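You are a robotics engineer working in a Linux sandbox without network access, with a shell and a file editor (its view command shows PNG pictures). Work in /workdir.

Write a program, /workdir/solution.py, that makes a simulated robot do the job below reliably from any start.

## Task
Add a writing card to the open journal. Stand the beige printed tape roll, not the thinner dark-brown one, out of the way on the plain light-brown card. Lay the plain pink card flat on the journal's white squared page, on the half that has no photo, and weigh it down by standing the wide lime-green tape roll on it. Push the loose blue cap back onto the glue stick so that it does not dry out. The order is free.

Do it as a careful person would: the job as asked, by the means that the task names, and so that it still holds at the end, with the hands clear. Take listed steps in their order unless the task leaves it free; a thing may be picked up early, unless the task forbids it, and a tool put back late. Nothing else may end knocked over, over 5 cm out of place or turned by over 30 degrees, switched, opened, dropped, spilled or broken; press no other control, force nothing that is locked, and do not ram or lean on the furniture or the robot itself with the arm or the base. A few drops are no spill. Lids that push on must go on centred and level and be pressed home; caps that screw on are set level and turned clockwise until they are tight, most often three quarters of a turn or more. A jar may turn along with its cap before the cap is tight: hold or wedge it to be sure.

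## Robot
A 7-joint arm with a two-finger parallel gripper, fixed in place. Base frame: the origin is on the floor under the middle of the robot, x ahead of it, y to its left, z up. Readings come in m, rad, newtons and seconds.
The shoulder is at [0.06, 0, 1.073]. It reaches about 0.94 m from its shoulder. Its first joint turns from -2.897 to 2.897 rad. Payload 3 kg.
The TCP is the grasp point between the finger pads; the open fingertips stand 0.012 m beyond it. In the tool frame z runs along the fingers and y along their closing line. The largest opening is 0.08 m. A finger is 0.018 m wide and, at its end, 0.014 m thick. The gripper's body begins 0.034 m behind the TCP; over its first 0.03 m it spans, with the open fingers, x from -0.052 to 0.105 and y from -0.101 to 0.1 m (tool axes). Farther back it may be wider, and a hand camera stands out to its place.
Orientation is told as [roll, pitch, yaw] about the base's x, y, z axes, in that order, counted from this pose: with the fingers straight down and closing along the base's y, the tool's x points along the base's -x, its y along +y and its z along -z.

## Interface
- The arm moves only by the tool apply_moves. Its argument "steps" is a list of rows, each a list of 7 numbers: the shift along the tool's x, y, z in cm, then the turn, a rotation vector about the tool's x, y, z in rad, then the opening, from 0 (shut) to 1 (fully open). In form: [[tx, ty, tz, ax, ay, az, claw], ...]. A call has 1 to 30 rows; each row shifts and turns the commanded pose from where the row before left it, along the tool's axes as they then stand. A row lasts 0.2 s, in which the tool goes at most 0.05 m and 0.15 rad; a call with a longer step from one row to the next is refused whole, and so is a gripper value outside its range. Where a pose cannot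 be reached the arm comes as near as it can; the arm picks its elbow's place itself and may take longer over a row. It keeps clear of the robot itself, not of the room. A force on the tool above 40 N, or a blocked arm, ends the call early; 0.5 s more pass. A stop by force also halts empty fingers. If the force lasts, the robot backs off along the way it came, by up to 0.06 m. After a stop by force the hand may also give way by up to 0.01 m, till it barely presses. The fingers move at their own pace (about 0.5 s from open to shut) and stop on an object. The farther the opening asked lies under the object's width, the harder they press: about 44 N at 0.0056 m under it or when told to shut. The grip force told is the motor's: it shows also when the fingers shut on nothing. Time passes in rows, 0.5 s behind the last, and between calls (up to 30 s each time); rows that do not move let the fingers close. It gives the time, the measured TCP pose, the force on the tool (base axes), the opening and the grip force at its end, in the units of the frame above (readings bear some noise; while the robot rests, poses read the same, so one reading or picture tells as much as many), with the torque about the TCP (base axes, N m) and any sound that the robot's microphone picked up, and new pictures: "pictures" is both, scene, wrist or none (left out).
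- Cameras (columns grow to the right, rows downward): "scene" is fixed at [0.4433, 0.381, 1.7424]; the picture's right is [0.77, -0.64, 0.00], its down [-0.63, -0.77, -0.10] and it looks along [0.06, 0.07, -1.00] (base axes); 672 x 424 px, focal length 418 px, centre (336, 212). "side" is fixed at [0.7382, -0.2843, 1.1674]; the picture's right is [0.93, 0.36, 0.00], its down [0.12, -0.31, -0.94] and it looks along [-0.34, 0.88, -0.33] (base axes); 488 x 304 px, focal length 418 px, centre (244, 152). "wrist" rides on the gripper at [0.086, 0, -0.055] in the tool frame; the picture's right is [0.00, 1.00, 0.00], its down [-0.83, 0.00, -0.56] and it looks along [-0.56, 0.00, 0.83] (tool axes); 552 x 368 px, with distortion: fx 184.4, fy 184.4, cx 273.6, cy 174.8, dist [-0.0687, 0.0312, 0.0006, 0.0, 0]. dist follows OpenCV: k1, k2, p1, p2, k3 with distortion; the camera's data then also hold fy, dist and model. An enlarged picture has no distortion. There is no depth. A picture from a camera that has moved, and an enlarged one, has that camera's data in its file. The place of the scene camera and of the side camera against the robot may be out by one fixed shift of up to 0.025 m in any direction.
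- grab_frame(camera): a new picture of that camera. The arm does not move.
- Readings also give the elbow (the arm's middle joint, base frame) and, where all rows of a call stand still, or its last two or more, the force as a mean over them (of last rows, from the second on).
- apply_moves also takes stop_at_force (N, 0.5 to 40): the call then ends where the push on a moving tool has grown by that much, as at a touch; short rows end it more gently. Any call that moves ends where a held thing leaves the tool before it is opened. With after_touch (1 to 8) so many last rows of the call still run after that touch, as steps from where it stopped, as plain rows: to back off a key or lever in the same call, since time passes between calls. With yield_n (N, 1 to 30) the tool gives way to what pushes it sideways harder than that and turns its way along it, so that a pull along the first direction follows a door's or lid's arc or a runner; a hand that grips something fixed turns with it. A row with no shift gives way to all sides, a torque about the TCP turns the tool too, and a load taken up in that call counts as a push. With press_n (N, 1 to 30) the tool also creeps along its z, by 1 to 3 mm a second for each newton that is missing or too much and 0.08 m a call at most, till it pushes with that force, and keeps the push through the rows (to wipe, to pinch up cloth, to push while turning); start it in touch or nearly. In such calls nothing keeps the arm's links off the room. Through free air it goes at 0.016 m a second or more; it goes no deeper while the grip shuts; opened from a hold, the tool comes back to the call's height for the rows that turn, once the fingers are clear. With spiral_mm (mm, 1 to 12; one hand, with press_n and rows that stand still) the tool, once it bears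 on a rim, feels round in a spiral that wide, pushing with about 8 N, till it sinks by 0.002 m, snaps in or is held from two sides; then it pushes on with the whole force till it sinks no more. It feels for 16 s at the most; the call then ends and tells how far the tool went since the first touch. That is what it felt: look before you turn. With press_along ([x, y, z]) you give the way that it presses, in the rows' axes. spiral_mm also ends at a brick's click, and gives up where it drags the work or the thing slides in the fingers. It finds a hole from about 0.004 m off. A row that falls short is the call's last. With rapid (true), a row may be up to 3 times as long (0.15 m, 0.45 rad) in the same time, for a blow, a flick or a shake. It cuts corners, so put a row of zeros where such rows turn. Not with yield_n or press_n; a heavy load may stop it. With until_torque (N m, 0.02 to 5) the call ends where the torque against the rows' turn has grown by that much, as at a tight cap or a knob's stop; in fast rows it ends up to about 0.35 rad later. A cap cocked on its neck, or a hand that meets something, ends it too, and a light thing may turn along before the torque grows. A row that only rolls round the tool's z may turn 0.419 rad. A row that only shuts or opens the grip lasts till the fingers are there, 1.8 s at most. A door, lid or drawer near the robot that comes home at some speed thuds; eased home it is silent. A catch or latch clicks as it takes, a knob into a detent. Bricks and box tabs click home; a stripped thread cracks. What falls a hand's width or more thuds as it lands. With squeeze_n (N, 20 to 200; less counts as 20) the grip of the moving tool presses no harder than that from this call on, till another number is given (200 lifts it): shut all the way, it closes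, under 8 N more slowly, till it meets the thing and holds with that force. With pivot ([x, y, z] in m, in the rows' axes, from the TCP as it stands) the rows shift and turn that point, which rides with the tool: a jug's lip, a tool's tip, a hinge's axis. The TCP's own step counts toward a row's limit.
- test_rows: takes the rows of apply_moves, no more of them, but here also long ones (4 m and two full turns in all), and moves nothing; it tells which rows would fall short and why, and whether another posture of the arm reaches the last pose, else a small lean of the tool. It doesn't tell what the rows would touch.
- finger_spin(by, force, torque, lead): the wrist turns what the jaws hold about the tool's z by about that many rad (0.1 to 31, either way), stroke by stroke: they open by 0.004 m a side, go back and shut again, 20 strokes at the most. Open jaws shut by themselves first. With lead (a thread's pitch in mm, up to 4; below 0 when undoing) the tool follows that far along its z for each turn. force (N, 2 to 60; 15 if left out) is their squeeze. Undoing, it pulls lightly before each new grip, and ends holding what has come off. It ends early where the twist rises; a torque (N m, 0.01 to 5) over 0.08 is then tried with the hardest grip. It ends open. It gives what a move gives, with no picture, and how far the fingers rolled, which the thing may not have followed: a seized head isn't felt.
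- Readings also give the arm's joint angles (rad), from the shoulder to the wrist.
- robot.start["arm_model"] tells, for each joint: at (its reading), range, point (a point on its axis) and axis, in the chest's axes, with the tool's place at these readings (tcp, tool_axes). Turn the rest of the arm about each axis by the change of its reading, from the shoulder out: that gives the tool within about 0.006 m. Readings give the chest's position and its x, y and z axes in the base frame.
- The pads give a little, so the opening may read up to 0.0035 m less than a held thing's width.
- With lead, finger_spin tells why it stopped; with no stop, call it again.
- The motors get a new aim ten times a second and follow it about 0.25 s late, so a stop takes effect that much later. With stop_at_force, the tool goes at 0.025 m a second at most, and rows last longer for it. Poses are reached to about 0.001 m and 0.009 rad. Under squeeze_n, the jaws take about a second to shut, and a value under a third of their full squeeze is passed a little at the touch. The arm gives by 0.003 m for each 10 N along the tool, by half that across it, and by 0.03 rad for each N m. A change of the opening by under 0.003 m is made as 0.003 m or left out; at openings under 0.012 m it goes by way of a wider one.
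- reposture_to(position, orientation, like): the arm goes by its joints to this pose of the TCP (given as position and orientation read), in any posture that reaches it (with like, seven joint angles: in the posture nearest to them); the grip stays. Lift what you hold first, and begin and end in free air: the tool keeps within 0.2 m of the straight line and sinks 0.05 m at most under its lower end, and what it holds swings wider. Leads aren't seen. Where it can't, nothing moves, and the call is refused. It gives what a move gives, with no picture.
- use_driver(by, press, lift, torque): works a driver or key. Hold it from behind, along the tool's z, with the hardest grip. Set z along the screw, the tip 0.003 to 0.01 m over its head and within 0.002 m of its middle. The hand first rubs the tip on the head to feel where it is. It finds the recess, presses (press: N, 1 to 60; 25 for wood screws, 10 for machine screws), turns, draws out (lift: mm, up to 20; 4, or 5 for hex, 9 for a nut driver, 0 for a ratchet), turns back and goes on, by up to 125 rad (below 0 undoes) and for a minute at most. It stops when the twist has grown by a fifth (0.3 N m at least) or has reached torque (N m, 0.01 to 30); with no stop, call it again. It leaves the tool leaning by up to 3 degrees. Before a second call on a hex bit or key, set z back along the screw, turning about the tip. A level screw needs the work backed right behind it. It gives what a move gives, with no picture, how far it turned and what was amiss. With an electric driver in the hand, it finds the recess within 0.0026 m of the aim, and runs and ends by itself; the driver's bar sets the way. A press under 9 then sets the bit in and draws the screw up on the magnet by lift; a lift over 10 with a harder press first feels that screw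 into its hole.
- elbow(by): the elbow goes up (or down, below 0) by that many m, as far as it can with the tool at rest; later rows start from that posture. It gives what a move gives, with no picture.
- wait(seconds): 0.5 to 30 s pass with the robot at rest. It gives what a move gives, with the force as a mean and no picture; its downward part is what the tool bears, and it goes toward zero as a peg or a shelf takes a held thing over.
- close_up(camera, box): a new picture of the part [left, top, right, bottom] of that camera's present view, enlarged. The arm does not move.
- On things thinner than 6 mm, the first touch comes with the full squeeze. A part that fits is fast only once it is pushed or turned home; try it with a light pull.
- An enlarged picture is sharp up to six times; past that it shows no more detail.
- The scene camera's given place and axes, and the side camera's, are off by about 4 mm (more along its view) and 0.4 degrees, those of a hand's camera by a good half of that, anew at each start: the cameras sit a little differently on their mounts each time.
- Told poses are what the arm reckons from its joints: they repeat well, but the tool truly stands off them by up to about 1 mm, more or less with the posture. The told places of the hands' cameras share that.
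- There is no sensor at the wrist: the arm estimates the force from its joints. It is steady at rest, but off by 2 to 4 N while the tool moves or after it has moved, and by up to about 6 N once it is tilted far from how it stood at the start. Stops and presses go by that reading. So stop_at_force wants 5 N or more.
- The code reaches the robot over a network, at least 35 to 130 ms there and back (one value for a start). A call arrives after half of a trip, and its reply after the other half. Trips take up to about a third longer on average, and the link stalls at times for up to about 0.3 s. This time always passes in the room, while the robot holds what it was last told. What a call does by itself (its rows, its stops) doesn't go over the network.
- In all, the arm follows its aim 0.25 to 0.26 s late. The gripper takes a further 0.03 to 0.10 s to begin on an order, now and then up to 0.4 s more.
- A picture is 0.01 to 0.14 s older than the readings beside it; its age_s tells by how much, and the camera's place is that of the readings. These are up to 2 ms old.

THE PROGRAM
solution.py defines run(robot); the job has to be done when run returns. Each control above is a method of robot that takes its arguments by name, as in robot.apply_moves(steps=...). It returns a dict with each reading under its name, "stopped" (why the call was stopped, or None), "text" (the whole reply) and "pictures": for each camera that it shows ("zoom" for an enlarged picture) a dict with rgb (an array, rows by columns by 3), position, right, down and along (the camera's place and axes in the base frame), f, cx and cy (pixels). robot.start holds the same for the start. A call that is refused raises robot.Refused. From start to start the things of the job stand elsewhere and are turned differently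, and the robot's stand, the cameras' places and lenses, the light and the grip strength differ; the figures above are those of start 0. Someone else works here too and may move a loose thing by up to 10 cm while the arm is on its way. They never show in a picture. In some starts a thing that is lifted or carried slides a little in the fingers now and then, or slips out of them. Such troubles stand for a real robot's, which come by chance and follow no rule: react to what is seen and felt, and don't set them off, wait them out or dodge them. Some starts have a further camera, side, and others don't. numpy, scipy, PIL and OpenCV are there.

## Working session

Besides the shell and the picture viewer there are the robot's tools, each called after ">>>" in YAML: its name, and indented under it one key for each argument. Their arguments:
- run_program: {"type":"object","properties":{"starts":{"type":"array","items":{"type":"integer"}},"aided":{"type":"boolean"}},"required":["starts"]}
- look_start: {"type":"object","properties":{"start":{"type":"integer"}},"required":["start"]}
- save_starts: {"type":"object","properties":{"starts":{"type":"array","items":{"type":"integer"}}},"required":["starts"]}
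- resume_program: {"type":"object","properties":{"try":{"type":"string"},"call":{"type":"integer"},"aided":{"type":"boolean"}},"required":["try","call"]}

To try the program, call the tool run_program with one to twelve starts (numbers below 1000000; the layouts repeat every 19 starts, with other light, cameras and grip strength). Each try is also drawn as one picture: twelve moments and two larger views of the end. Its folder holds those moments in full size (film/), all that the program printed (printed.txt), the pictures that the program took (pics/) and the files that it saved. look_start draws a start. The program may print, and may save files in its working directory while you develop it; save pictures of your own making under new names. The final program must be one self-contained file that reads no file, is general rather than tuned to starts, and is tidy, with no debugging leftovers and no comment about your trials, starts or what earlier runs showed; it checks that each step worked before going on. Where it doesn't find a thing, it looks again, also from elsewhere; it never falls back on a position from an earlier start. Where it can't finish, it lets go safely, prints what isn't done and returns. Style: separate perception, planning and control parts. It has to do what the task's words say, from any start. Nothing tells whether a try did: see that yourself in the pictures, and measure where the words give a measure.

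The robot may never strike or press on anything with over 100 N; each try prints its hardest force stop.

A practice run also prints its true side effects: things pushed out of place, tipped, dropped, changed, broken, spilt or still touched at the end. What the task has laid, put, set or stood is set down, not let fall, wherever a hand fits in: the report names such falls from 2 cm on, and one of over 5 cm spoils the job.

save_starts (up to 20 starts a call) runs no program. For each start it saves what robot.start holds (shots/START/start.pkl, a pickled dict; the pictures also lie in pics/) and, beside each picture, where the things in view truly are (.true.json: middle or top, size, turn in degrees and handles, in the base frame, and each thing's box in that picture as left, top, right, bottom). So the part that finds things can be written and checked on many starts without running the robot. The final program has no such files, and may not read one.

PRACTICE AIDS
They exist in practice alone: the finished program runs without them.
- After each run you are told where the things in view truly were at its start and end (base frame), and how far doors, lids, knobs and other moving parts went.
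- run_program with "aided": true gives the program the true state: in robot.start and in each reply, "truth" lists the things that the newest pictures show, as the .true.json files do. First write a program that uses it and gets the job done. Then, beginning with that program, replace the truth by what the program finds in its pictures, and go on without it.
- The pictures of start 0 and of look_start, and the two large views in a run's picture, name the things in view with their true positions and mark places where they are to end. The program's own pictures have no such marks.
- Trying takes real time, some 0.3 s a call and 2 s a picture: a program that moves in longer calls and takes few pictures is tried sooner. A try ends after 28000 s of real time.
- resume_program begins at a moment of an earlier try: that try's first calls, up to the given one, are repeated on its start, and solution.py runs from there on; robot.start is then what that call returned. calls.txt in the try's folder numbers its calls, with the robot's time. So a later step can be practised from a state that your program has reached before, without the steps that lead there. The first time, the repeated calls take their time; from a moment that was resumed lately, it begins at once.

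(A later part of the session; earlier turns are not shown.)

>>> run_program:
  starts: [1010,1011,1012,1013,1014,1015,1016,1017,1018,1019,1020,1021]

```text
start 1010: the program ran to its end; ended at 389 s after 250 calls; force stops 0; side effects: none; picture: runs/048_start1010/film.png
truly, at the start (base frame, m): vintage label tape roll middle [0.631, 0.505, 0.767], turned -54.0 degrees; kraft journalling card middle [0.302, 0.394, 0.75], turned 59.0 degrees; pink journalling card middle [0.405, 0.268, 0.75], turned 140.0 degrees; squared page lower half top [0.65, 0.48, 0.754], turned -43.0 degrees; wide lime tape roll middle [0.487, 0.687, 0.766], turned 112.0 degrees; glue stick middle [0.774, -0.097, 0.79], turned 30.0 degrees; glue cap middle [0.636, 0.198, 0.764], turned -45.0 degrees
truly, at the end (base frame, m): vintage label tape roll middle [0.303, 0.395, 0.763], turned -36.0 degrees; kraft journalling card middle [0.302, 0.394, 0.75], turned 59.0 degrees; pink journalling card middle [0.648, 0.483, 0.755], turned 135.0 degrees; squared page lower half top [0.651, 0.48, 0.754], turned -43.0 degrees; wide lime tape roll middle [0.644, 0.479, 0.771], turned 92.0 degrees; glue stick middle [0.775, -0.097, 0.79], turned 30.0 degrees; glue cap middle [0.775, -0.097, 0.829], turned -71.0 degrees; double-sided tape roll middle [0.832, 0.142, 0.754], turned -138.0 degrees; botanical book page middle [0.874, 0.199, 0.75], its own corners [[0.785, 0.163, 0.75], [0.893, 0.104, 0.75], [0.963, 0.235, 0.75], [0.855, 0.293, 0.75]], 100% lying open; playground photo middle [0.862, 0.215, 0.751], its own corners [[0.799, 0.19, 0.751], [0.862, 0.147, 0.751], [0.925, 0.239, 0.751], [0.862, 0.283, 0.751]], 100% lying open; poem page middle [0.949, 0.162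, 0.751], its own corners [[0.833, 0.204, 0.751], [0.884, 0.057, 0.75], [1.062, 0.122, 0.763], [1.013, 0.267, 0.75]], 100% lying open; small kraft tape roll middle [0.802, 0.274, 0.756], turned -123.0 degrees; navy tape roll middle [0.89, 0.263, 0.757], turned -29.0 degrees; charcoal tape roll middle [0.936, 0.241, 0.761], turned 18.0 degrees; peach paper sheet middle [0.948, 0.231, 0.75], its own corners [[0.844, 0.196, 0.75], [0.959, 0.121, 0.75], [1.053, 0.267, 0.75], [0.938, 0.341, 0.75]], 100% lying open; scalloped note card middle [0.946, 0.26, 0.751], its own corners [[0.908, 0.262, 0.751], [0.964, 0.226, 0.751], [0.985, 0.259, 0.75], [0.929, 0.295, 0.751]], 100% lying open
truly, parts that move: squared page turns from 0 (shut) to 180 (open) degrees: 180 at the start, 180 to 180 on the way, 180 at the end; journal front cover turns from 0 (shut) to 180 (open) degrees: 180 at the start, 180 to 180 on the way, 180 at the end; checked page turns from 0 (shut) to 180 (open) degrees: -0 at the start, -0 to -0 on the way, -0 at the end; tea-stained page turns from 0 (shut) to 180 (open) degrees: -0 at the start, -0 to -0 on the way, -0 at the end; blue page turns from 0 (shut) to 180 (open) degrees: -0 at the start, -0 to -0 on the way, -0 at the end; wallet flap turns from 179 (shut) to 0 (open) degrees: -0 at the start, -0 to -0 on the way, -0 at the end; bead page marker turns from -100 (shut) to 100 (open) degrees: 0.4 at the start, 0.4 to 0.4 on the way, 0.4 at the end; bead page marker turns from -100 (shut) to 100 (open) degrees: 0.4 at the start, 0.4 to 0.4 on the way, 0.4 at the end
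Setback: it slipped out of the fingers
Setback: it slipped out of the fingers
All done.

start 1011: the program ran to its end; ended at 313 s after 209 calls; force stops 0; side effects: none; picture: runs/048_start1011/film.png
truly, at the start (base frame, m): vintage label tape roll middle [0.485, 0.699, 0.767], turned 112.0 degrees; kraft journalling card middle [0.322, 0.464, 0.75], turned 156.0 degrees; pink journalling card middle [0.44, 0.406, 0.75], turned 154.0 degrees; squared page lower half top [0.471, 0.699, 0.754], turned 2.0 degrees; wide lime tape roll middle [0.209, 0.731, 0.766], turned 157.0 degrees; glue stick middle [0.726, 0.291, 0.79], turned -9.0 degrees; pen cap middle [0.16, 0.549, 0.756], turned 2.0 degrees; black journal pen middle [0.106, 0.547, 0.755], turned 2.0 degrees; bead page marker middle [0.521, 0.642, 0.755], turned to 0.4 degrees (shut -100.0, open 100.0); bead page marker middle [0.537, 0.643, 0.755], turned to 0.4 degrees (shut -100.0, open 100.0); meadow sticker photo middle [0.077, 0.616, 0.751], turned 0.0 degrees
truly, at the end (base frame, m): vintage label tape roll middle [0.322, 0.463, 0.763], turned -30.0 degrees; kraft journalling card middle [0.322, 0.464, 0.75], turned 156.0 degrees; pink journalling card middle [0.472, 0.7, 0.755], turned -180.0 degrees; squared page lower half top [0.471, 0.699, 0.754], turned 2.0 degrees; wide lime tape roll middle [0.471, 0.697, 0.771], turned 138.0 degrees; glue stick middle [0.72, 0.302, 0.79], turned -10.0 degrees; glue cap middle [0.72, 0.302, 0.829], turned -29.0 degrees; double-sided tape roll middle [0.838, 0.588, 0.754], turned -93.0 degrees; small kraft tape roll middle [0.723, 0.66, 0.756], turned -78.0 degrees; bead page marker middle [0.537, 0.643, 0.755], turned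 to 0.4 degrees (shut -100.0, open 100.0); bead page marker middle [0.521, 0.642, 0.755], turned to 0.4 degrees (shut -100.0, open 100.0); playground photo middle [0.808, 0.661, 0.751], its own corners [[0.78, 0.599, 0.751], [0.856, 0.613, 0.751], [0.835, 0.723, 0.751], [0.76, 0.709, 0.751]], 100% lying open; botanical book page middle [0.828, 0.658, 0.75], its own corners [[0.79, 0.57, 0.75], [0.908, 0.605, 0.75], [0.866, 0.747, 0.75], [0.748, 0.712, 0.75]], 100% lying open
truly, parts that move: bead page marker turns from -100 (shut) to 100 (open) degrees: 0.4 at the start, 0.4 to 0.4 on the way, 0.4 at the end; bead page marker turns from -100 (shut) to 100 (open) degrees: 0.4 at the start, 0.4 to 0.4 on the way, 0.4 at the end; squared page turns from 0 (shut) to 180 (open) degrees: 180 at the start, 180 to 180.1 on the way, 180 at the end; journal front cover turns from 0 (shut) to 180 (open) degrees: 180 at the start, 180 to 180 on the way, 180 at the end; checked page turns from 0 (shut) to 180 (open) degrees: -0 at the start, -0 to -0 on the way, -0 at the end; tea-stained page turns from 0 (shut) to 180 (open) degrees: -0 at the start, -0 to -0 on the way, -0 at the end; blue page turns from 0 (shut) to 180 (open) degrees: -0 at the start, -0 to -0 on the way, -0 at the end; wallet flap turns from 179 (shut) to 0 (open) degrees: -0 at the start, -0 to -0 on the way, -0 at the end
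Setback: it slipped out of the fingers
All done.

start 1012: the program ran to its end; ended at 286 s after 189 calls; force stops 0; side effects: none; picture: runs/048_start1012/film.png
truly, at the start (base frame, m): vintage label tape roll middle [0.412, 0.708, 0.767], turned -35.0 degrees; kraft journalling card middle [0.241, 0.489, 0.75], turned -21.0 degrees; pink journalling card middle [0.383, 0.389, 0.75], turned 48.0 degrees; squared page lower half top [0.421, 0.699, 0.754], turned 2.0 degrees; wide lime tape roll middle [0.159, 0.731, 0.766], turned 157.0 degrees; glue stick middle [0.632, 0.278, 0.79], turned -156.0 degrees
truly, at the end (base frame, m): vintage label tape roll middle [0.243, 0.49, 0.763], turned -29.0 degrees; kraft journalling card middle [0.241, 0.489, 0.75], turned -21.0 degrees; pink journalling card middle [0.421, 0.7, 0.755], turned 1.0 degrees; squared page lower half top [0.421, 0.699, 0.754], turned 2.0 degrees; wide lime tape roll middle [0.422, 0.7, 0.771], turned 137.0 degrees; glue stick middle [0.633, 0.278, 0.79], turned -155.0 degrees; glue cap middle [0.633, 0.278, 0.829], turned -16.0 degrees; double-sided tape roll middle [0.788, 0.588, 0.754], turned -93.0 degrees; bead page marker middle [0.487, 0.643, 0.755], turned to 0.4 degrees (shut -100.0, open 100.0); bead page marker middle [0.471, 0.642, 0.755], turned to 0.4 degrees (shut -100.0, open 100.0); small kraft tape roll middle [0.673, 0.66, 0.756], turned -78.0 degrees
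truly, parts that move: bead page marker turns from -100 (shut) to 100 (open) degrees: 0.4 at the start, 0.4 to 0.4 on the way, 0.4 at the end; bead page marker turns from -100 (shut) to 100 (open) degrees: 0.4 at the start, 0.4 to 0.4 on the way, 0.4 at the end; squared page turns from 0 (shut) to 180 (open) degrees: 180 at the start, 180 to 180 on the way, 180 at the end; journal front cover turns from 0 (shut) to 180 (open) degrees: 180 at the start, 180 to 180 on the way, 180 at the end; checked page turns from 0 (shut) to 180 (open) degrees: -0 at the start, -0 to -0 on the way, -0 at the end; tea-stained page turns from 0 (shut) to 180 (open) degrees: -0 at the start, -0 to -0 on the way, -0 at the end; blue page turns from 0 (shut) to 180 (open) degrees: -0 at the start, -0 to -0 on the way, -0 at the end; wallet flap turns from 179 (shut) to 0 (open) degrees: -0 at the start, -0 to -0 on the way, -0 at the end
All done.

start 1013: the program ran to its end; ended at 288 s after 187 calls; force stops 0; side effects: none; picture: runs/048_start1013/film.png
truly, at the start (base frame, m): vintage label tape roll middle [0.671, -0.399, 0.767], turned -7.0 degrees; kraft journalling card middle [0.431, -0.242, 0.75], turned 106.0 degrees; pink journalling card middle [0.32, -0.307, 0.75], turned 177.0 degrees; squared page lower half top [0.649, -0.421, 0.754], turned -88.0 degrees; wide lime tape roll middle [0.681, -0.159, 0.766], turned 67.0 degrees; glue stick middle [0.296, -0.636, 0.79], turned -10.0 degrees
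truly, at the end (base frame, m): vintage label tape roll middle [0.432, -0.242, 0.763], turned -6.0 degrees; kraft journalling card middle [0.431, -0.242, 0.75], turned 106.0 degrees; pink journalling card middle [0.65, -0.42, 0.755], turned 90.0 degrees; squared page lower half top [0.649, -0.421, 0.754], turned -88.0 degrees; wide lime tape roll middle [0.65, -0.422, 0.771], turned 46.0 degrees; glue stick middle [0.296, -0.637, 0.79], turned -11.0 degrees; glue cap middle [0.296, -0.637, 0.829], turned -88.0 degrees; double-sided tape roll middle [0.538, -0.788, 0.754], turned 177.0 degrees; bead page marker middle [0.593, -0.487, 0.755], turned to 0.4 degrees (shut -100.0, open 100.0); bead page marker middle [0.592, -0.471, 0.755], turned to 0.4 degrees (shut -100.0, open 100.0); small kraft tape roll middle [0.61, -0.673, 0.756], turned -168.0 degrees; playground photo middle [0.611, -0.758, 0.751], its own corners [[0.549, -0.73, 0.751], [0.563, -0.806, 0.751], [0.673, -0.785, 0.751], [0.659, -0.71, 0.751]], 100% lying open; botanical book page middle [0.608, -0.778, 0.75], its own corners [[0.52, -0.74, 0.75], [0.555, -0.858, 0.75], [0.697, -0.816, 0.75], [0.662, -0.698, 0.75]], 100% lying open; black tape roll middle [0.669, -0.667, 0.756], turned 145.0 degrees; navy tape roll middle [0.665, -0.744, 0.757], turned -74.0 degrees
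truly, parts that move: bead page marker turns from -100 (shut) to 100 (open) degrees: 0.4 at the start, 0.4 to 0.4 on the way, 0.4 at the end; bead page marker turns from -100 (shut) to 100 (open) degrees: 0.4 at the start, 0.4 to 0.4 on the way, 0.4 at the end; squared page turns from 0 (shut) to 180 (open) degrees: 180 at the start, 180 to 180 on the way, 180 at the end; journal front cover turns from 0 (shut) to 180 (open) degrees: 180 at the start, 180 to 180 on the way, 180 at the end; checked page turns from 0 (shut) to 180 (open) degrees: -0 at the start, -0 to -0 on the way, -0 at the end; tea-stained page turns from 0 (shut) to 180 (open) degrees: -0 at the start, -0 to -0 on the way, -0 at the end; blue page turns from 0 (shut) to 180 (open) degrees: -0 at the start, -0 to -0 on the way, -0 at the end; wallet flap turns from 179 (shut) to 0 (open) degrees: -0 at the start, -0 to -0 on the way, -0 at the end
All done.

start 1014: the program ran to its end; ended at 303 s after 198 calls; force stops 0; side effects: none; picture: runs/048_start1014/film.png
truly, at the start (base frame, m): vintage label tape roll middle [0.667, -0.455, 0.767], turned -166.0 degrees; kraft journalling card middle [0.362, -0.337, 0.75], turned -72.0 degrees; pink journalling card middle [0.342, -0.545, 0.75], turned -39.0 degrees; squared page lower half top [0.649, -0.471, 0.754], turned -88.0 degrees; wide lime tape roll middle [0.681, -0.209, 0.766], turned 67.0 degrees; glue stick middle [0.243, -0.613, 0.79], turned -158.0 degrees; glue cap middle [0.44, -0.66, 0.764], turned -90.0 degrees
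truly, at the end (base frame, m): vintage label tape roll middle [0.362, -0.337, 0.763], turned -178.0 degrees; kraft journalling card middle [0.362, -0.337, 0.75], turned -71.0 degrees; pink journalling card middle [0.65, -0.469, 0.755], turned -90.0 degrees; squared page lower half top [0.649, -0.471, 0.754], turned -88.0 degrees; wide lime tape roll middle [0.649, -0.469, 0.771], turned 48.0 degrees; glue stick middle [0.243, -0.614, 0.79], turned -157.0 degrees; glue cap middle [0.243, -0.614, 0.829], turned -103.0 degrees; bead page marker middle [0.593, -0.537, 0.755], turned to 0.4 degrees (shut -100.0, open 100.0); bead page marker middle [0.592, -0.521, 0.755], turned to 0.4 degrees (shut -100.0, open 100.0); double-sided tape roll middle [0.538, -0.838, 0.754], turned 177.0 degrees; small kraft tape roll middle [0.61, -0.723, 0.756], turned -168.0 degrees
truly, parts that move: bead page marker turns from -100 (shut) to 100 (open) degrees: 0.4 at the start, 0.4 to 0.4 on the way, 0.4 at the end; bead page marker turns from -100 (shut) to 100 (open) degrees: 0.4 at the start, 0.4 to 0.4 on the way, 0.4 at the end; checked page turns from 0 (shut) to 180 (open) degrees: -0 at the start, -0 to -0 on the way, -0 at the end; tea-stained page turns from 0 (shut) to 180 (open) degrees: -0 at the start, -0 to -0 on the way, -0 at the end; blue page turns from 0 (shut) to 180 (open) degrees: -0 at the start, -0 to -0 on the way, -0 at the end; squared page turns from 0 (shut) to 180 (open) degrees: 180 at the start, 180 to 180 on the way, 180 at the end; journal front cover turns from 0 (shut) to 180 (open) degrees: 180 at the start, 180 to 180 on the way, 180 at the end; wallet flap turns from 179 (shut) to 0 (open) degrees: -0 at the start, -0 to -0 on the way, -0 at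 the end
All done.

start 1015: the program ran to its end; ended at 279 s after 181 calls; force stops 0; side effects: none; picture: runs/048_start1015/film.png
truly, at the start (base frame, m): vintage label tape roll middle [0.645, -0.479, 0.767], turned -175.0 degrees; kraft journalling card middle [0.431, -0.295, 0.75], turned -37.0 degrees; pink journalling card middle [0.348, -0.492, 0.75], turned 73.0 degrees; squared page lower half top [0.649, -0.471, 0.754], turned -88.0 degrees; wide lime tape roll middle [0.681, -0.209, 0.766], turned 67.0 degrees; glue stick middle [0.253, -0.621, 0.79], turned -94.0 degrees
truly, at the end (base frame, m): vintage label tape roll middle [0.432, -0.295, 0.763], turned -174.0 degrees; kraft journalling card middle [0.431, -0.295, 0.75], turned -37.0 degrees; pink journalling card middle [0.65, -0.47, 0.755], turned 90.0 degrees; squared page lower half top [0.649, -0.471, 0.754], turned -88.0 degrees; wide lime tape roll middle [0.65, -0.47, 0.771], turned 48.0 degrees; glue stick middle [0.253, -0.621, 0.79], turned -93.0 degrees; glue cap middle [0.253, -0.621, 0.829], turned -102.0 degrees; bead page marker middle [0.593, -0.538, 0.755], turned to 0.4 degrees (shut -100.0, open 100.0); bead page marker middle [0.592, -0.521, 0.755], turned to 0.4 degrees (shut -100.0, open 100.0); double-sided tape roll middle [0.538, -0.838, 0.754], turned 177.0 degrees; small kraft tape roll middle [0.61, -0.723, 0.756], turned -168.0 degrees
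truly, parts that move: squared page turns from 0 (shut) to 180 (open) degrees: 180 at the start, 180 to 180 on the way, 180 at the end; journal front cover turns from 0 (shut) to 180 (open) degrees: 180 at the start, 180 to 180 on the way, 180 at the end; checked page turns from 0 (shut) to 180 (open) degrees: -0 at the start, -0 to -0 on the way, -0 at the end; tea-stained page turns from 0 (shut) to 180 (open) degrees: -0 at the start, -0 to -0 on the way, -0 at the end; blue page turns from 0 (shut) to 180 (open) degrees: -0 at the start, -0 to -0 on the way, -0 at the end; bead page marker turns from -100 (shut) to 100 (open) degrees: 0.4 at the start, 0.4 to 0.4 on the way, 0.4 at the end; bead page marker turns from -100 (shut) to 100 (open) degrees: 0.4 at the start, 0.4 to 0.4 on the way, 0.4 at the end; wallet flap turns from 179 (shut) to 0 (open) degrees: -0 at the start, -0 to -0 on the way, -0 at the end
All done.

start 1016: the program ran to its end; ended at 379 s after 224 calls; force stops 0; side effects: none; picture: runs/048_start1016/film.png
truly, at the start (base frame, m): vintage label tape roll middle [0.598, 0.552, 0.767], turned 152.0 degrees; kraft journalling card middle [0.228, 0.457, 0.75], turned -107.0 degrees; pink journalling card middle [0.327, 0.315, 0.75], turned 86.0 degrees; squared page lower half top [0.58, 0.55, 0.754], turned -43.0 degrees; wide lime tape roll middle [0.417, 0.758, 0.766], turned 112.0 degrees; glue stick middle [0.637, -0.063, 0.79], turned -111.0 degrees; pen cap middle [0.254, 0.664, 0.756], turned -43.0 degrees; glue cap middle [0.566, 0.269, 0.764], turned -45.0 degrees; squared page middle [0.62, 0.59, 0.754], turned to 180.0 degrees (shut 0.0, open 180.0); black journal pen middle [0.214, 0.701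, 0.755], turned -43.0 degrees; journal front cover middle [0.619, 0.591, 0.752], turned to 180.0 degrees (shut 0.0, open 180.0); checked page middle [0.69, 0.524, 0.757], turned to -0.0 degrees (shut 0.0, open 180.0); tea-stained page middle [0.692, 0.522, 0.756], turned to -0.0 degrees (shut 0.0, open 180.0); blue page middle [0.693, 0.521, 0.755], turned to -0.0 degrees (shut 0.0, open 180.0); bedroom photo middle [0.649, 0.625, 0.755], turned -45.0 degrees; journal middle [0.695, 0.52, 0.752], turned -43.0 degrees
truly, at the end (base frame, m): vintage label tape roll middle [0.228, 0.457, 0.763], turned 175.0 degrees; kraft journalling card middle [0.228, 0.457, 0.75], turned -107.0 degrees; pink journalling card middle [0.579, 0.553, 0.755], turned 135.0 degrees; squared page lower half top [0.58, 0.55, 0.754], turned -43.0 degrees; wide lime tape roll middle [0.58, 0.554, 0.771], turned -164.0 degrees; glue stick middle [0.637, -0.063, 0.79], turned -111.0 degrees; glue cap middle [0.637, -0.063, 0.829], turned -79.0 degrees; double-sided tape roll middle [0.761, 0.212, 0.754], turned -138.0 degrees; botanical book page middle [0.804, 0.269, 0.75], its own corners [[0.714, 0.233, 0.75], [0.822, 0.175, 0.75], [0.893, 0.305, 0.75], [0.785, 0.363, 0.75]], 100% lying open; playground photo middle [0.791, 0.285, 0.751], its own corners [[0.728, 0.261, 0.751], [0.791, 0.218, 0.751], [0.854, 0.31, 0.751], [0.791, 0.353, 0.751]], 100% lying open; poem page middle [0.878, 0.233, 0.751], its own corners [[0.762, 0.275, 0.751], [0.814, 0.128, 0.75], [0.991, 0.192, 0.763], [0.942, 0.338, 0.75]], 100% lying open; small kraft tape roll middle [0.731, 0.344, 0.756], turned -123.0 degrees
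truly, parts that move: squared page turns from 0 (shut) to 180 (open) degrees: 180 at the start, 180 to 180 on the way, 180 at the end; journal front cover turns from 0 (shut) to 180 (open) degrees: 180 at the start, 180 to 180 on the way, 180 at the end; checked page turns from 0 (shut) to 180 (open) degrees: -0 at the start, -0 to -0 on the way, -0 at the end; tea-stained page turns from 0 (shut) to 180 (open) degrees: -0 at the start, -0 to -0 on the way, -0 at the end; blue page turns from 0 (shut) to 180 (open) degrees: -0 at the start, -0 to -0 on the way, -0 at the end; wallet flap turns from 179 (shut) to 0 (open) degrees: -0 at the start, -0 to -0 on the way, -0 at the end; bead page marker turns from -100 (shut) to 100 (open) degrees: 0.4 at the start, 0.4 to 0.4 on the way, 0.4 at the end; bead page marker turns from -100 (shut) to 100 (open) degrees: 0.4 at the start, 0.4 to 0.4 on the way, 0.4 at the end
All done.

start 1017: the program ran to its end; ended at 274 s after 179 calls; force stops 0; side effects: none; picture: runs/048_start1017/film.png
truly, at the start (base frame, m): vintage label tape roll middle [0.48, 0.678, 0.767], turned -7.0 degrees; kraft journalling card middle [0.286, 0.458, 0.75], turned 129.0 degrees; pink journalling card middle [0.415, 0.345, 0.75], turned -33.0 degrees; squared page lower half top [0.471, 0.699, 0.754], turned 2.0 degrees; wide lime tape roll middle [0.209, 0.731, 0.766], turned 157.0 degrees; glue stick middle [0.579, 0.323, 0.79], turned -175.0 degrees; pen cap middle [0.16, 0.549, 0.756], turned 2.0 degrees; black journal pen middle [0.106, 0.547, 0.755], turned 2.0 degrees; meadow sticker photo middle [0.077, 0.616, 0.751], turned 0.0 degrees; floral washi strip middle [0.08, 0.692, 0.751], turned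 1.0 degrees; beach sticker photo middle [-0.007, 0.616, 0.751], turned 0.0 degrees; sticker liner board middle [0.035, 0.68, 0.751], turned 0.0 degrees
truly, at the end (base frame, m): vintage label tape roll middle [0.285, 0.456, 0.763], turned -1.0 degrees; kraft journalling card middle [0.286, 0.458, 0.75], turned 129.0 degrees; pink journalling card middle [0.469, 0.7, 0.755], turned 0.0 degrees; squared page lower half top [0.471, 0.699, 0.754], turned 2.0 degrees; wide lime tape roll middle [0.468, 0.698, 0.771], turned 138.0 degrees; glue stick middle [0.579, 0.323, 0.79], turned -175.0 degrees; glue cap middle [0.579, 0.323, 0.829], turned -7.0 degrees; bead page marker middle [0.521, 0.642, 0.755], turned to 0.4 degrees (shut -100.0, open 100.0); bead page marker middle [0.537, 0.643, 0.755], turned to 0.4 degrees (shut -100.0, open 100.0); small kraft tape roll middle [0.723, 0.66, 0.756], turned -78.0 degrees; double-sided tape roll middle [0.838, 0.588, 0.754], turned -93.0 degrees
truly, parts that move: bead page marker turns from -100 (shut) to 100 (open) degrees: 0.4 at the start, 0.4 to 0.4 on the way, 0.4 at the end; bead page marker turns from -100 (shut) to 100 (open) degrees: 0.4 at the start, 0.4 to 0.4 on the way, 0.4 at the end; squared page turns from 0 (shut) to 180 (open) degrees: 180 at the start, 180 to 180.1 on the way, 180 at the end; journal front cover turns from 0 (shut) to 180 (open) degrees: 180 at the start, 180 to 180 on the way, 180 at the end; checked page turns from 0 (shut) to 180 (open) degrees: -0 at the start, -0 to -0 on the way, -0 at the end; tea-stained page turns from 0 (shut) to 180 (open) degrees: -0 at the start, -0 to -0 on the way, -0 at the end; blue page turns from 0 (shut) to 180 (open) degrees: -0 at the start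, -0 to -0 on the way, -0 at the end; wallet flap turns from 179 (shut) to 0 (open) degrees: -0 at the start, -0 to -0 on the way, -0 at the end
All done.

start 1018: the program ran to its end; ended at 258 s after 173 calls; force stops 0; side effects: none; picture: runs/048_start1018/film.png
truly, at the start (base frame, m): vintage label tape roll middle [0.44, 0.679, 0.767], turned 4.0 degrees; kraft journalling card middle [0.243, 0.448, 0.75], turned -141.0 degrees; pink journalling card middle [0.354, 0.379, 0.75], turned -8.0 degrees; squared page lower half top [0.421, 0.699, 0.754], turned 2.0 degrees; wide lime tape roll middle [0.159, 0.731, 0.766], turned 157.0 degrees; glue stick middle [0.725, 0.286, 0.79], turned -111.0 degrees; pen cap middle [0.11, 0.549, 0.756], turned 2.0 degrees; black journal pen middle [0.056, 0.547, 0.755], turned 2.0 degrees; meadow sticker photo middle [0.027, 0.616, 0.751], turned 0.0 degrees
truly, at the end (base frame, m): vintage label tape roll middle [0.243, 0.45, 0.763], turned 12.0 degrees; kraft journalling card middle [0.243, 0.448, 0.75], turned -141.0 degrees; pink journalling card middle [0.42, 0.7, 0.755], turned 0.0 degrees; squared page lower half top [0.421, 0.699, 0.754], turned 2.0 degrees; wide lime tape roll middle [0.42, 0.701, 0.771], turned 138.0 degrees; glue stick middle [0.725, 0.286, 0.79], turned -112.0 degrees; glue cap middle [0.725, 0.286, 0.829], turned -20.0 degrees; double-sided tape roll middle [0.788, 0.588, 0.754], turned -93.0 degrees; small kraft tape roll middle [0.673, 0.66, 0.756], turned -78.0 degrees; playground photo middle [0.758, 0.661, 0.751], its own corners [[0.73, 0.599, 0.751], [0.806, 0.613, 0.751], [0.785, 0.723, 0.751], [0.71, 0.709, 0.751]], 100% lying open; botanical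 book page middle [0.778, 0.658, 0.75], its own corners [[0.74, 0.57, 0.75], [0.858, 0.605, 0.75], [0.816, 0.747, 0.75], [0.698, 0.712, 0.75]], 100% lying open; bead page marker middle [0.487, 0.643, 0.755], turned to 0.4 degrees (shut -100.0, open 100.0)
truly, parts that move: bead page marker turns from -100 (shut) to 100 (open) degrees: 0.4 at the start, 0.4 to 0.4 on the way, 0.4 at the end; bead page marker turns from -100 (shut) to 100 (open) degrees: 0.4 at the start, 0.4 to 0.4 on the way, 0.4 at the end; squared page turns from 0 (shut) to 180 (open) degrees: 180 at the start, 180 to 180 on the way, 180 at the end; journal front cover turns from 0 (shut) to 180 (open) degrees: 180 at the start, 180 to 180 on the way, 180 at the end; checked page turns from 0 (shut) to 180 (open) degrees: -0 at the start, -0 to -0 on the way, -0 at the end; tea-stained page turns from 0 (shut) to 180 (open) degrees: -0 at the start, -0 to -0 on the way, -0 at the end; blue page turns from 0 (shut) to 180 (open) degrees: -0 at the start, -0 to -0 on the way, -0 at the end; wallet flap turns from 179 (shut) to 0 (open) degrees: -0 at the start, -0 to -0 on the way, -0 at the end
All done.

start 1019: the program ran to its end; ended at 286 s after 190 calls; force stops 0; side effects: none; picture: runs/048_start1019/film.png
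truly, at the start (base frame, m): vintage label tape roll middle [0.4, 0.698, 0.767], turned -172.0 degrees; kraft journalling card middle [0.258, 0.447, 0.75], turned -95.0 degrees; pink journalling card middle [0.352, 0.417, 0.75], turned 179.0 degrees; squared page lower half top [0.421, 0.699, 0.754], turned 2.0 degrees; wide lime tape roll middle [0.159, 0.731, 0.766], turned 157.0 degrees; glue stick middle [0.53, 0.357, 0.79], turned 154.0 degrees; pen cap middle [0.11, 0.549, 0.756], turned 2.0 degrees; black journal pen middle [0.056, 0.547, 0.755], turned 2.0 degrees; meadow sticker photo middle [0.027, 0.616, 0.751], turned 0.0 degrees; beach sticker photo middle [-0.057, 0.616, 0.751], turned 0.0 degrees; floral washi strip middle [0.03, 0.692, 0.751], turned 1.0 degrees; sticker liner board middle [-0.015, 0.68, 0.751], turned 0.0 degrees
truly, at the end (base frame, m): vintage label tape roll middle [0.258, 0.448, 0.763], turned -170.0 degrees; kraft journalling card middle [0.258, 0.447, 0.75], turned -95.0 degrees; pink journalling card middle [0.419, 0.7, 0.755], turned -180.0 degrees; squared page lower half top [0.421, 0.699, 0.754], turned 2.0 degrees; wide lime tape roll middle [0.419, 0.701, 0.771], turned 138.0 degrees; glue stick middle [0.529, 0.357, 0.79], turned 154.0 degrees; glue cap middle [0.529, 0.357, 0.829], turned -6.0 degrees; bead page marker middle [0.471, 0.642, 0.755], turned to 0.4 degrees (shut -100.0, open 100.0); bead page marker middle [0.487, 0.643, 0.755], turned to 0.4 degrees (shut -100.0, open 100.0); small kraft tape roll middle [0.673, 0.66, 0.756], turned -78.0 degrees; double-sided tape roll middle [0.788, 0.588, 0.754], turned -93.0 degrees; playground photo middle [0.758, 0.661, 0.751], its own corners [[0.73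, 0.599, 0.751], [0.806, 0.613, 0.751], [0.785, 0.723, 0.751], [0.71, 0.709, 0.751]], 100% lying open; black tape roll middle [0.667, 0.719, 0.756], turned -125.0 degrees
truly, parts that move: bead page marker turns from -100 (shut) to 100 (open) degrees: 0.4 at the start, 0.4 to 0.4 on the way, 0.4 at the end; bead page marker turns from -100 (shut) to 100 (open) degrees: 0.4 at the start, 0.4 to 0.4 on the way, 0.4 at the end; squared page turns from 0 (shut) to 180 (open) degrees: 180 at the start, 180 to 180 on the way, 180 at the end; journal front cover turns from 0 (shut) to 180 (open) degrees: 180 at the start, 180 to 180 on the way, 180 at the end; checked page turns from 0 (shut) to 180 (open) degrees: -0 at the start, -0 to -0 on the way, -0 at the end; tea-stained page turns from 0 (shut) to 180 (open) degrees: -0 at the start, -0 to -0 on the way, -0 at the end; blue page turns from 0 (shut) to 180 (open) degrees: -0 at the start, -0 to -0 on the way, -0 at the end; wallet flap turns from 179 (shut) to 0 (open) degrees: -0 at the start, -0 to -0 on the way, -0 at the end
All done.

start 1020: the program ran to its end; ended at 283 s after 191 calls; force stops 0; side effects: none; picture: runs/048_start1020/film.png
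truly, at the start (base frame, m): vintage label tape roll middle [0.689, -0.349, 0.767], turned 79.0 degrees; kraft journalling card middle [0.44, -0.197, 0.75], turned 116.0 degrees; pink journalling card middle [0.314, -0.337, 0.75], turned 58.0 degrees; squared page lower half top [0.699, -0.371, 0.754], turned -88.0 degrees; wide lime tape roll middle [0.731, -0.109, 0.766], turned 67.0 degrees; glue stick middle [0.404, -0.423, 0.79], turned 107.0 degrees; glue cap middle [0.49, -0.56, 0.764], turned -90.0 degrees
truly, at the end (base frame, m): vintage label tape roll middle [0.441, -0.196, 0.763], turned 81.0 degrees; kraft journalling card middle [0.44, -0.197, 0.75], turned 116.0 degrees; pink journalling card middle [0.7, -0.37, 0.755], turned 90.0 degrees; squared page lower half top [0.699, -0.371, 0.754], turned -88.0 degrees; wide lime tape roll middle [0.7, -0.368, 0.771], turned 46.0 degrees; glue stick middle [0.405, -0.424, 0.79], turned 107.0 degrees; glue cap middle [0.405, -0.424, 0.829], turned -88.0 degrees; bead page marker middle [0.642, -0.421, 0.755], turned to 0.4 degrees (shut -100.0, open 100.0); bead page marker middle [0.643, -0.437, 0.755], turned to 0.4 degrees (shut -100.0, open 100.0); pen cap middle [0.549, -0.06, 0.756], turned -88.0 degrees; small kraft tape roll middle [0.66, -0.623, 0.756], turned -168.0 degrees; squared page middle [0.755, -0.371, 0.754], turned to 180.0 degrees (shut 0.0, open 180.0); journal front cover middle [0.755, -0.37, 0.752], turned to 180.0 degrees (shut 0.0, open 180.0); checked page middle [0.758, -0.468, 0.757], turned to -0.0 degrees (shut 0.0, open 180.0); tea-stained page middle [0.758, -0.47, 0.756], turned to -0.0 degrees (shut 0.0, open 180.0); blue page middle [0.759, -0.472, 0.755], turned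 to -0.0 degrees (shut 0.0, open 180.0)
truly, parts that move: bead page marker turns from -100 (shut) to 100 (open) degrees: 0.4 at the start, 0.4 to 0.4 on the way, 0.4 at the end; bead page marker turns from -100 (shut) to 100 (open) degrees: 0.4 at the start, 0.4 to 0.4 on the way, 0.4 at the end; squared page turns from 0 (shut) to 180 (open) degrees: 180 at the start, 180 to 180 on the way, 180 at the end; journal front cover turns from 0 (shut) to 180 (open) degrees: 180 at the start, 180 to 180 on the way, 180 at the end; checked page turns from 0 (shut) to 180 (open) degrees: -0 at the start, -0 to -0 on the way, -0 at the end; tea-stained page turns from 0 (shut) to 180 (open) degrees: -0 at the start, -0 to -0 on the way, -0 at the end; blue page turns from 0 (shut) to 180 (open) degrees: -0 at the start, -0 to -0 on the way, -0 at the end; wallet flap turns from 179 (shut) to 0 (open) degrees: -0 at the start, -0 to -0 on the way, -0 at the end
All done.

start 1021: the program ran to its end; ended at 380 s after 252 calls; force stops 0; side effects: none; picture: runs/048_start1021/film.png
truly, at the start (base frame, m): vintage label tape roll middle [0.65, -0.347, 0.767], turned 35.0 degrees; kraft journalling card middle [0.45, -0.229, 0.75], turned -52.0 degrees; pink journalling card middle [0.307, -0.284, 0.75], turned 82.0 degrees; squared page lower half top [0.649, -0.371, 0.754], turned -88.0 degrees; wide lime tape roll middle [0.681, -0.109, 0.766], turned 67.0 degrees; glue stick middle [0.244, -0.561, 0.79], turned 52.0 degrees; glue cap middle [0.44, -0.56, 0.764], turned -90.0 degrees; bead page marker middle [0.592, -0.421, 0.755], turned to 0.4 degrees (shut -100.0, open 100.0); bead page marker middle [0.593, -0.437, 0.755], turned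 to 0.4 degrees (shut -100.0, open 100.0)
truly, at the end (base frame, m): vintage label tape roll middle [0.451, -0.229, 0.763], turned 35.0 degrees; kraft journalling card middle [0.449, -0.229, 0.75], turned -52.0 degrees; pink journalling card middle [0.65, -0.369, 0.755], turned 90.0 degrees; squared page lower half top [0.649, -0.371, 0.754], turned -88.0 degrees; wide lime tape roll middle [0.65, -0.368, 0.771], turned 45.0 degrees; glue stick middle [0.244, -0.561, 0.79], turned 52.0 degrees; glue cap middle [0.244, -0.561, 0.829], turned -105.0 degrees; bead page marker middle [0.593, -0.437, 0.755], turned to 0.4 degrees (shut -100.0, open 100.0); bead page marker middle [0.592, -0.421, 0.755], turned to 0.4 degrees (shut -100.0, open 100.0); double-sided tape roll middle [0.538, -0.738, 0.754], turned 177.0 degrees; small kraft tape roll middle [0.61, -0.623, 0.756], turned -168.0 degrees
truly, parts that move: bead page marker turns from -100 (shut) to 100 (open) degrees: 0.4 at the start, 0.4 to 0.4 on the way, 0.4 at the end; bead page marker turns from -100 (shut) to 100 (open) degrees: 0.4 at the start, 0.4 to 0.4 on the way, 0.4 at the end; squared page turns from 0 (shut) to 180 (open) degrees: 180 at the start, 180 to 180 on the way, 180 at the end; journal front cover turns from 0 (shut) to 180 (open) degrees: 180 at the start, 180 to 180 on the way, 180 at the end; checked page turns from 0 (shut) to 180 (open) degrees: -0 at the start, -0 to -0 on the way, -0 at the end; tea-stained page turns from 0 (shut) to 180 (open) degrees: -0 at the start, -0 to -0 on the way, -0 at the end; blue page turns from 0 (shut) to 180 (open) degrees: -0 at the start, -0 to -0 on the way, -0 at the end; wallet flap turns from 179 (shut) to 0 (open) degrees: -0 at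 the start, -0 to -0 on the way, -0 at the end
Setback: it slipped out of the fingers
All done.
```

```bash
cd /workdir && md5sum solution.py dev/clean_v2.py && ls runs/048_start1010 && for s in 1010 1011 1021; do echo "== $s"; cat runs/048_start$s/printed.txt; grep -n -i "slip\|left the\|thud\|no longer" runs/048_start$s/calls.txt | cut -c1-260 | head; done; head -5 runs/048_start1010/calls.txt | cut -c1-260
```

```text
b6b7e420685711092b86b5e730a69f94  solution.py
b6b7e420685711092b86b5e730a69f94  dev/clean_v2.py
calls.txt
film
film.png
pics
printed.txt
solution.py
== 1010
Setback: it slipped out of the fingers
Setback: it slipped out of the fingers
All done.
== 1011
Setback: it slipped out of the fingers
All done.
== 1021
Setback: it slipped out of the fingers
All done.
1 2.0 s apply_moves
2 2.2 s close_up
3 5.5 s apply_moves
4 5.6 s close_up
5 8.9 s apply_moves
```

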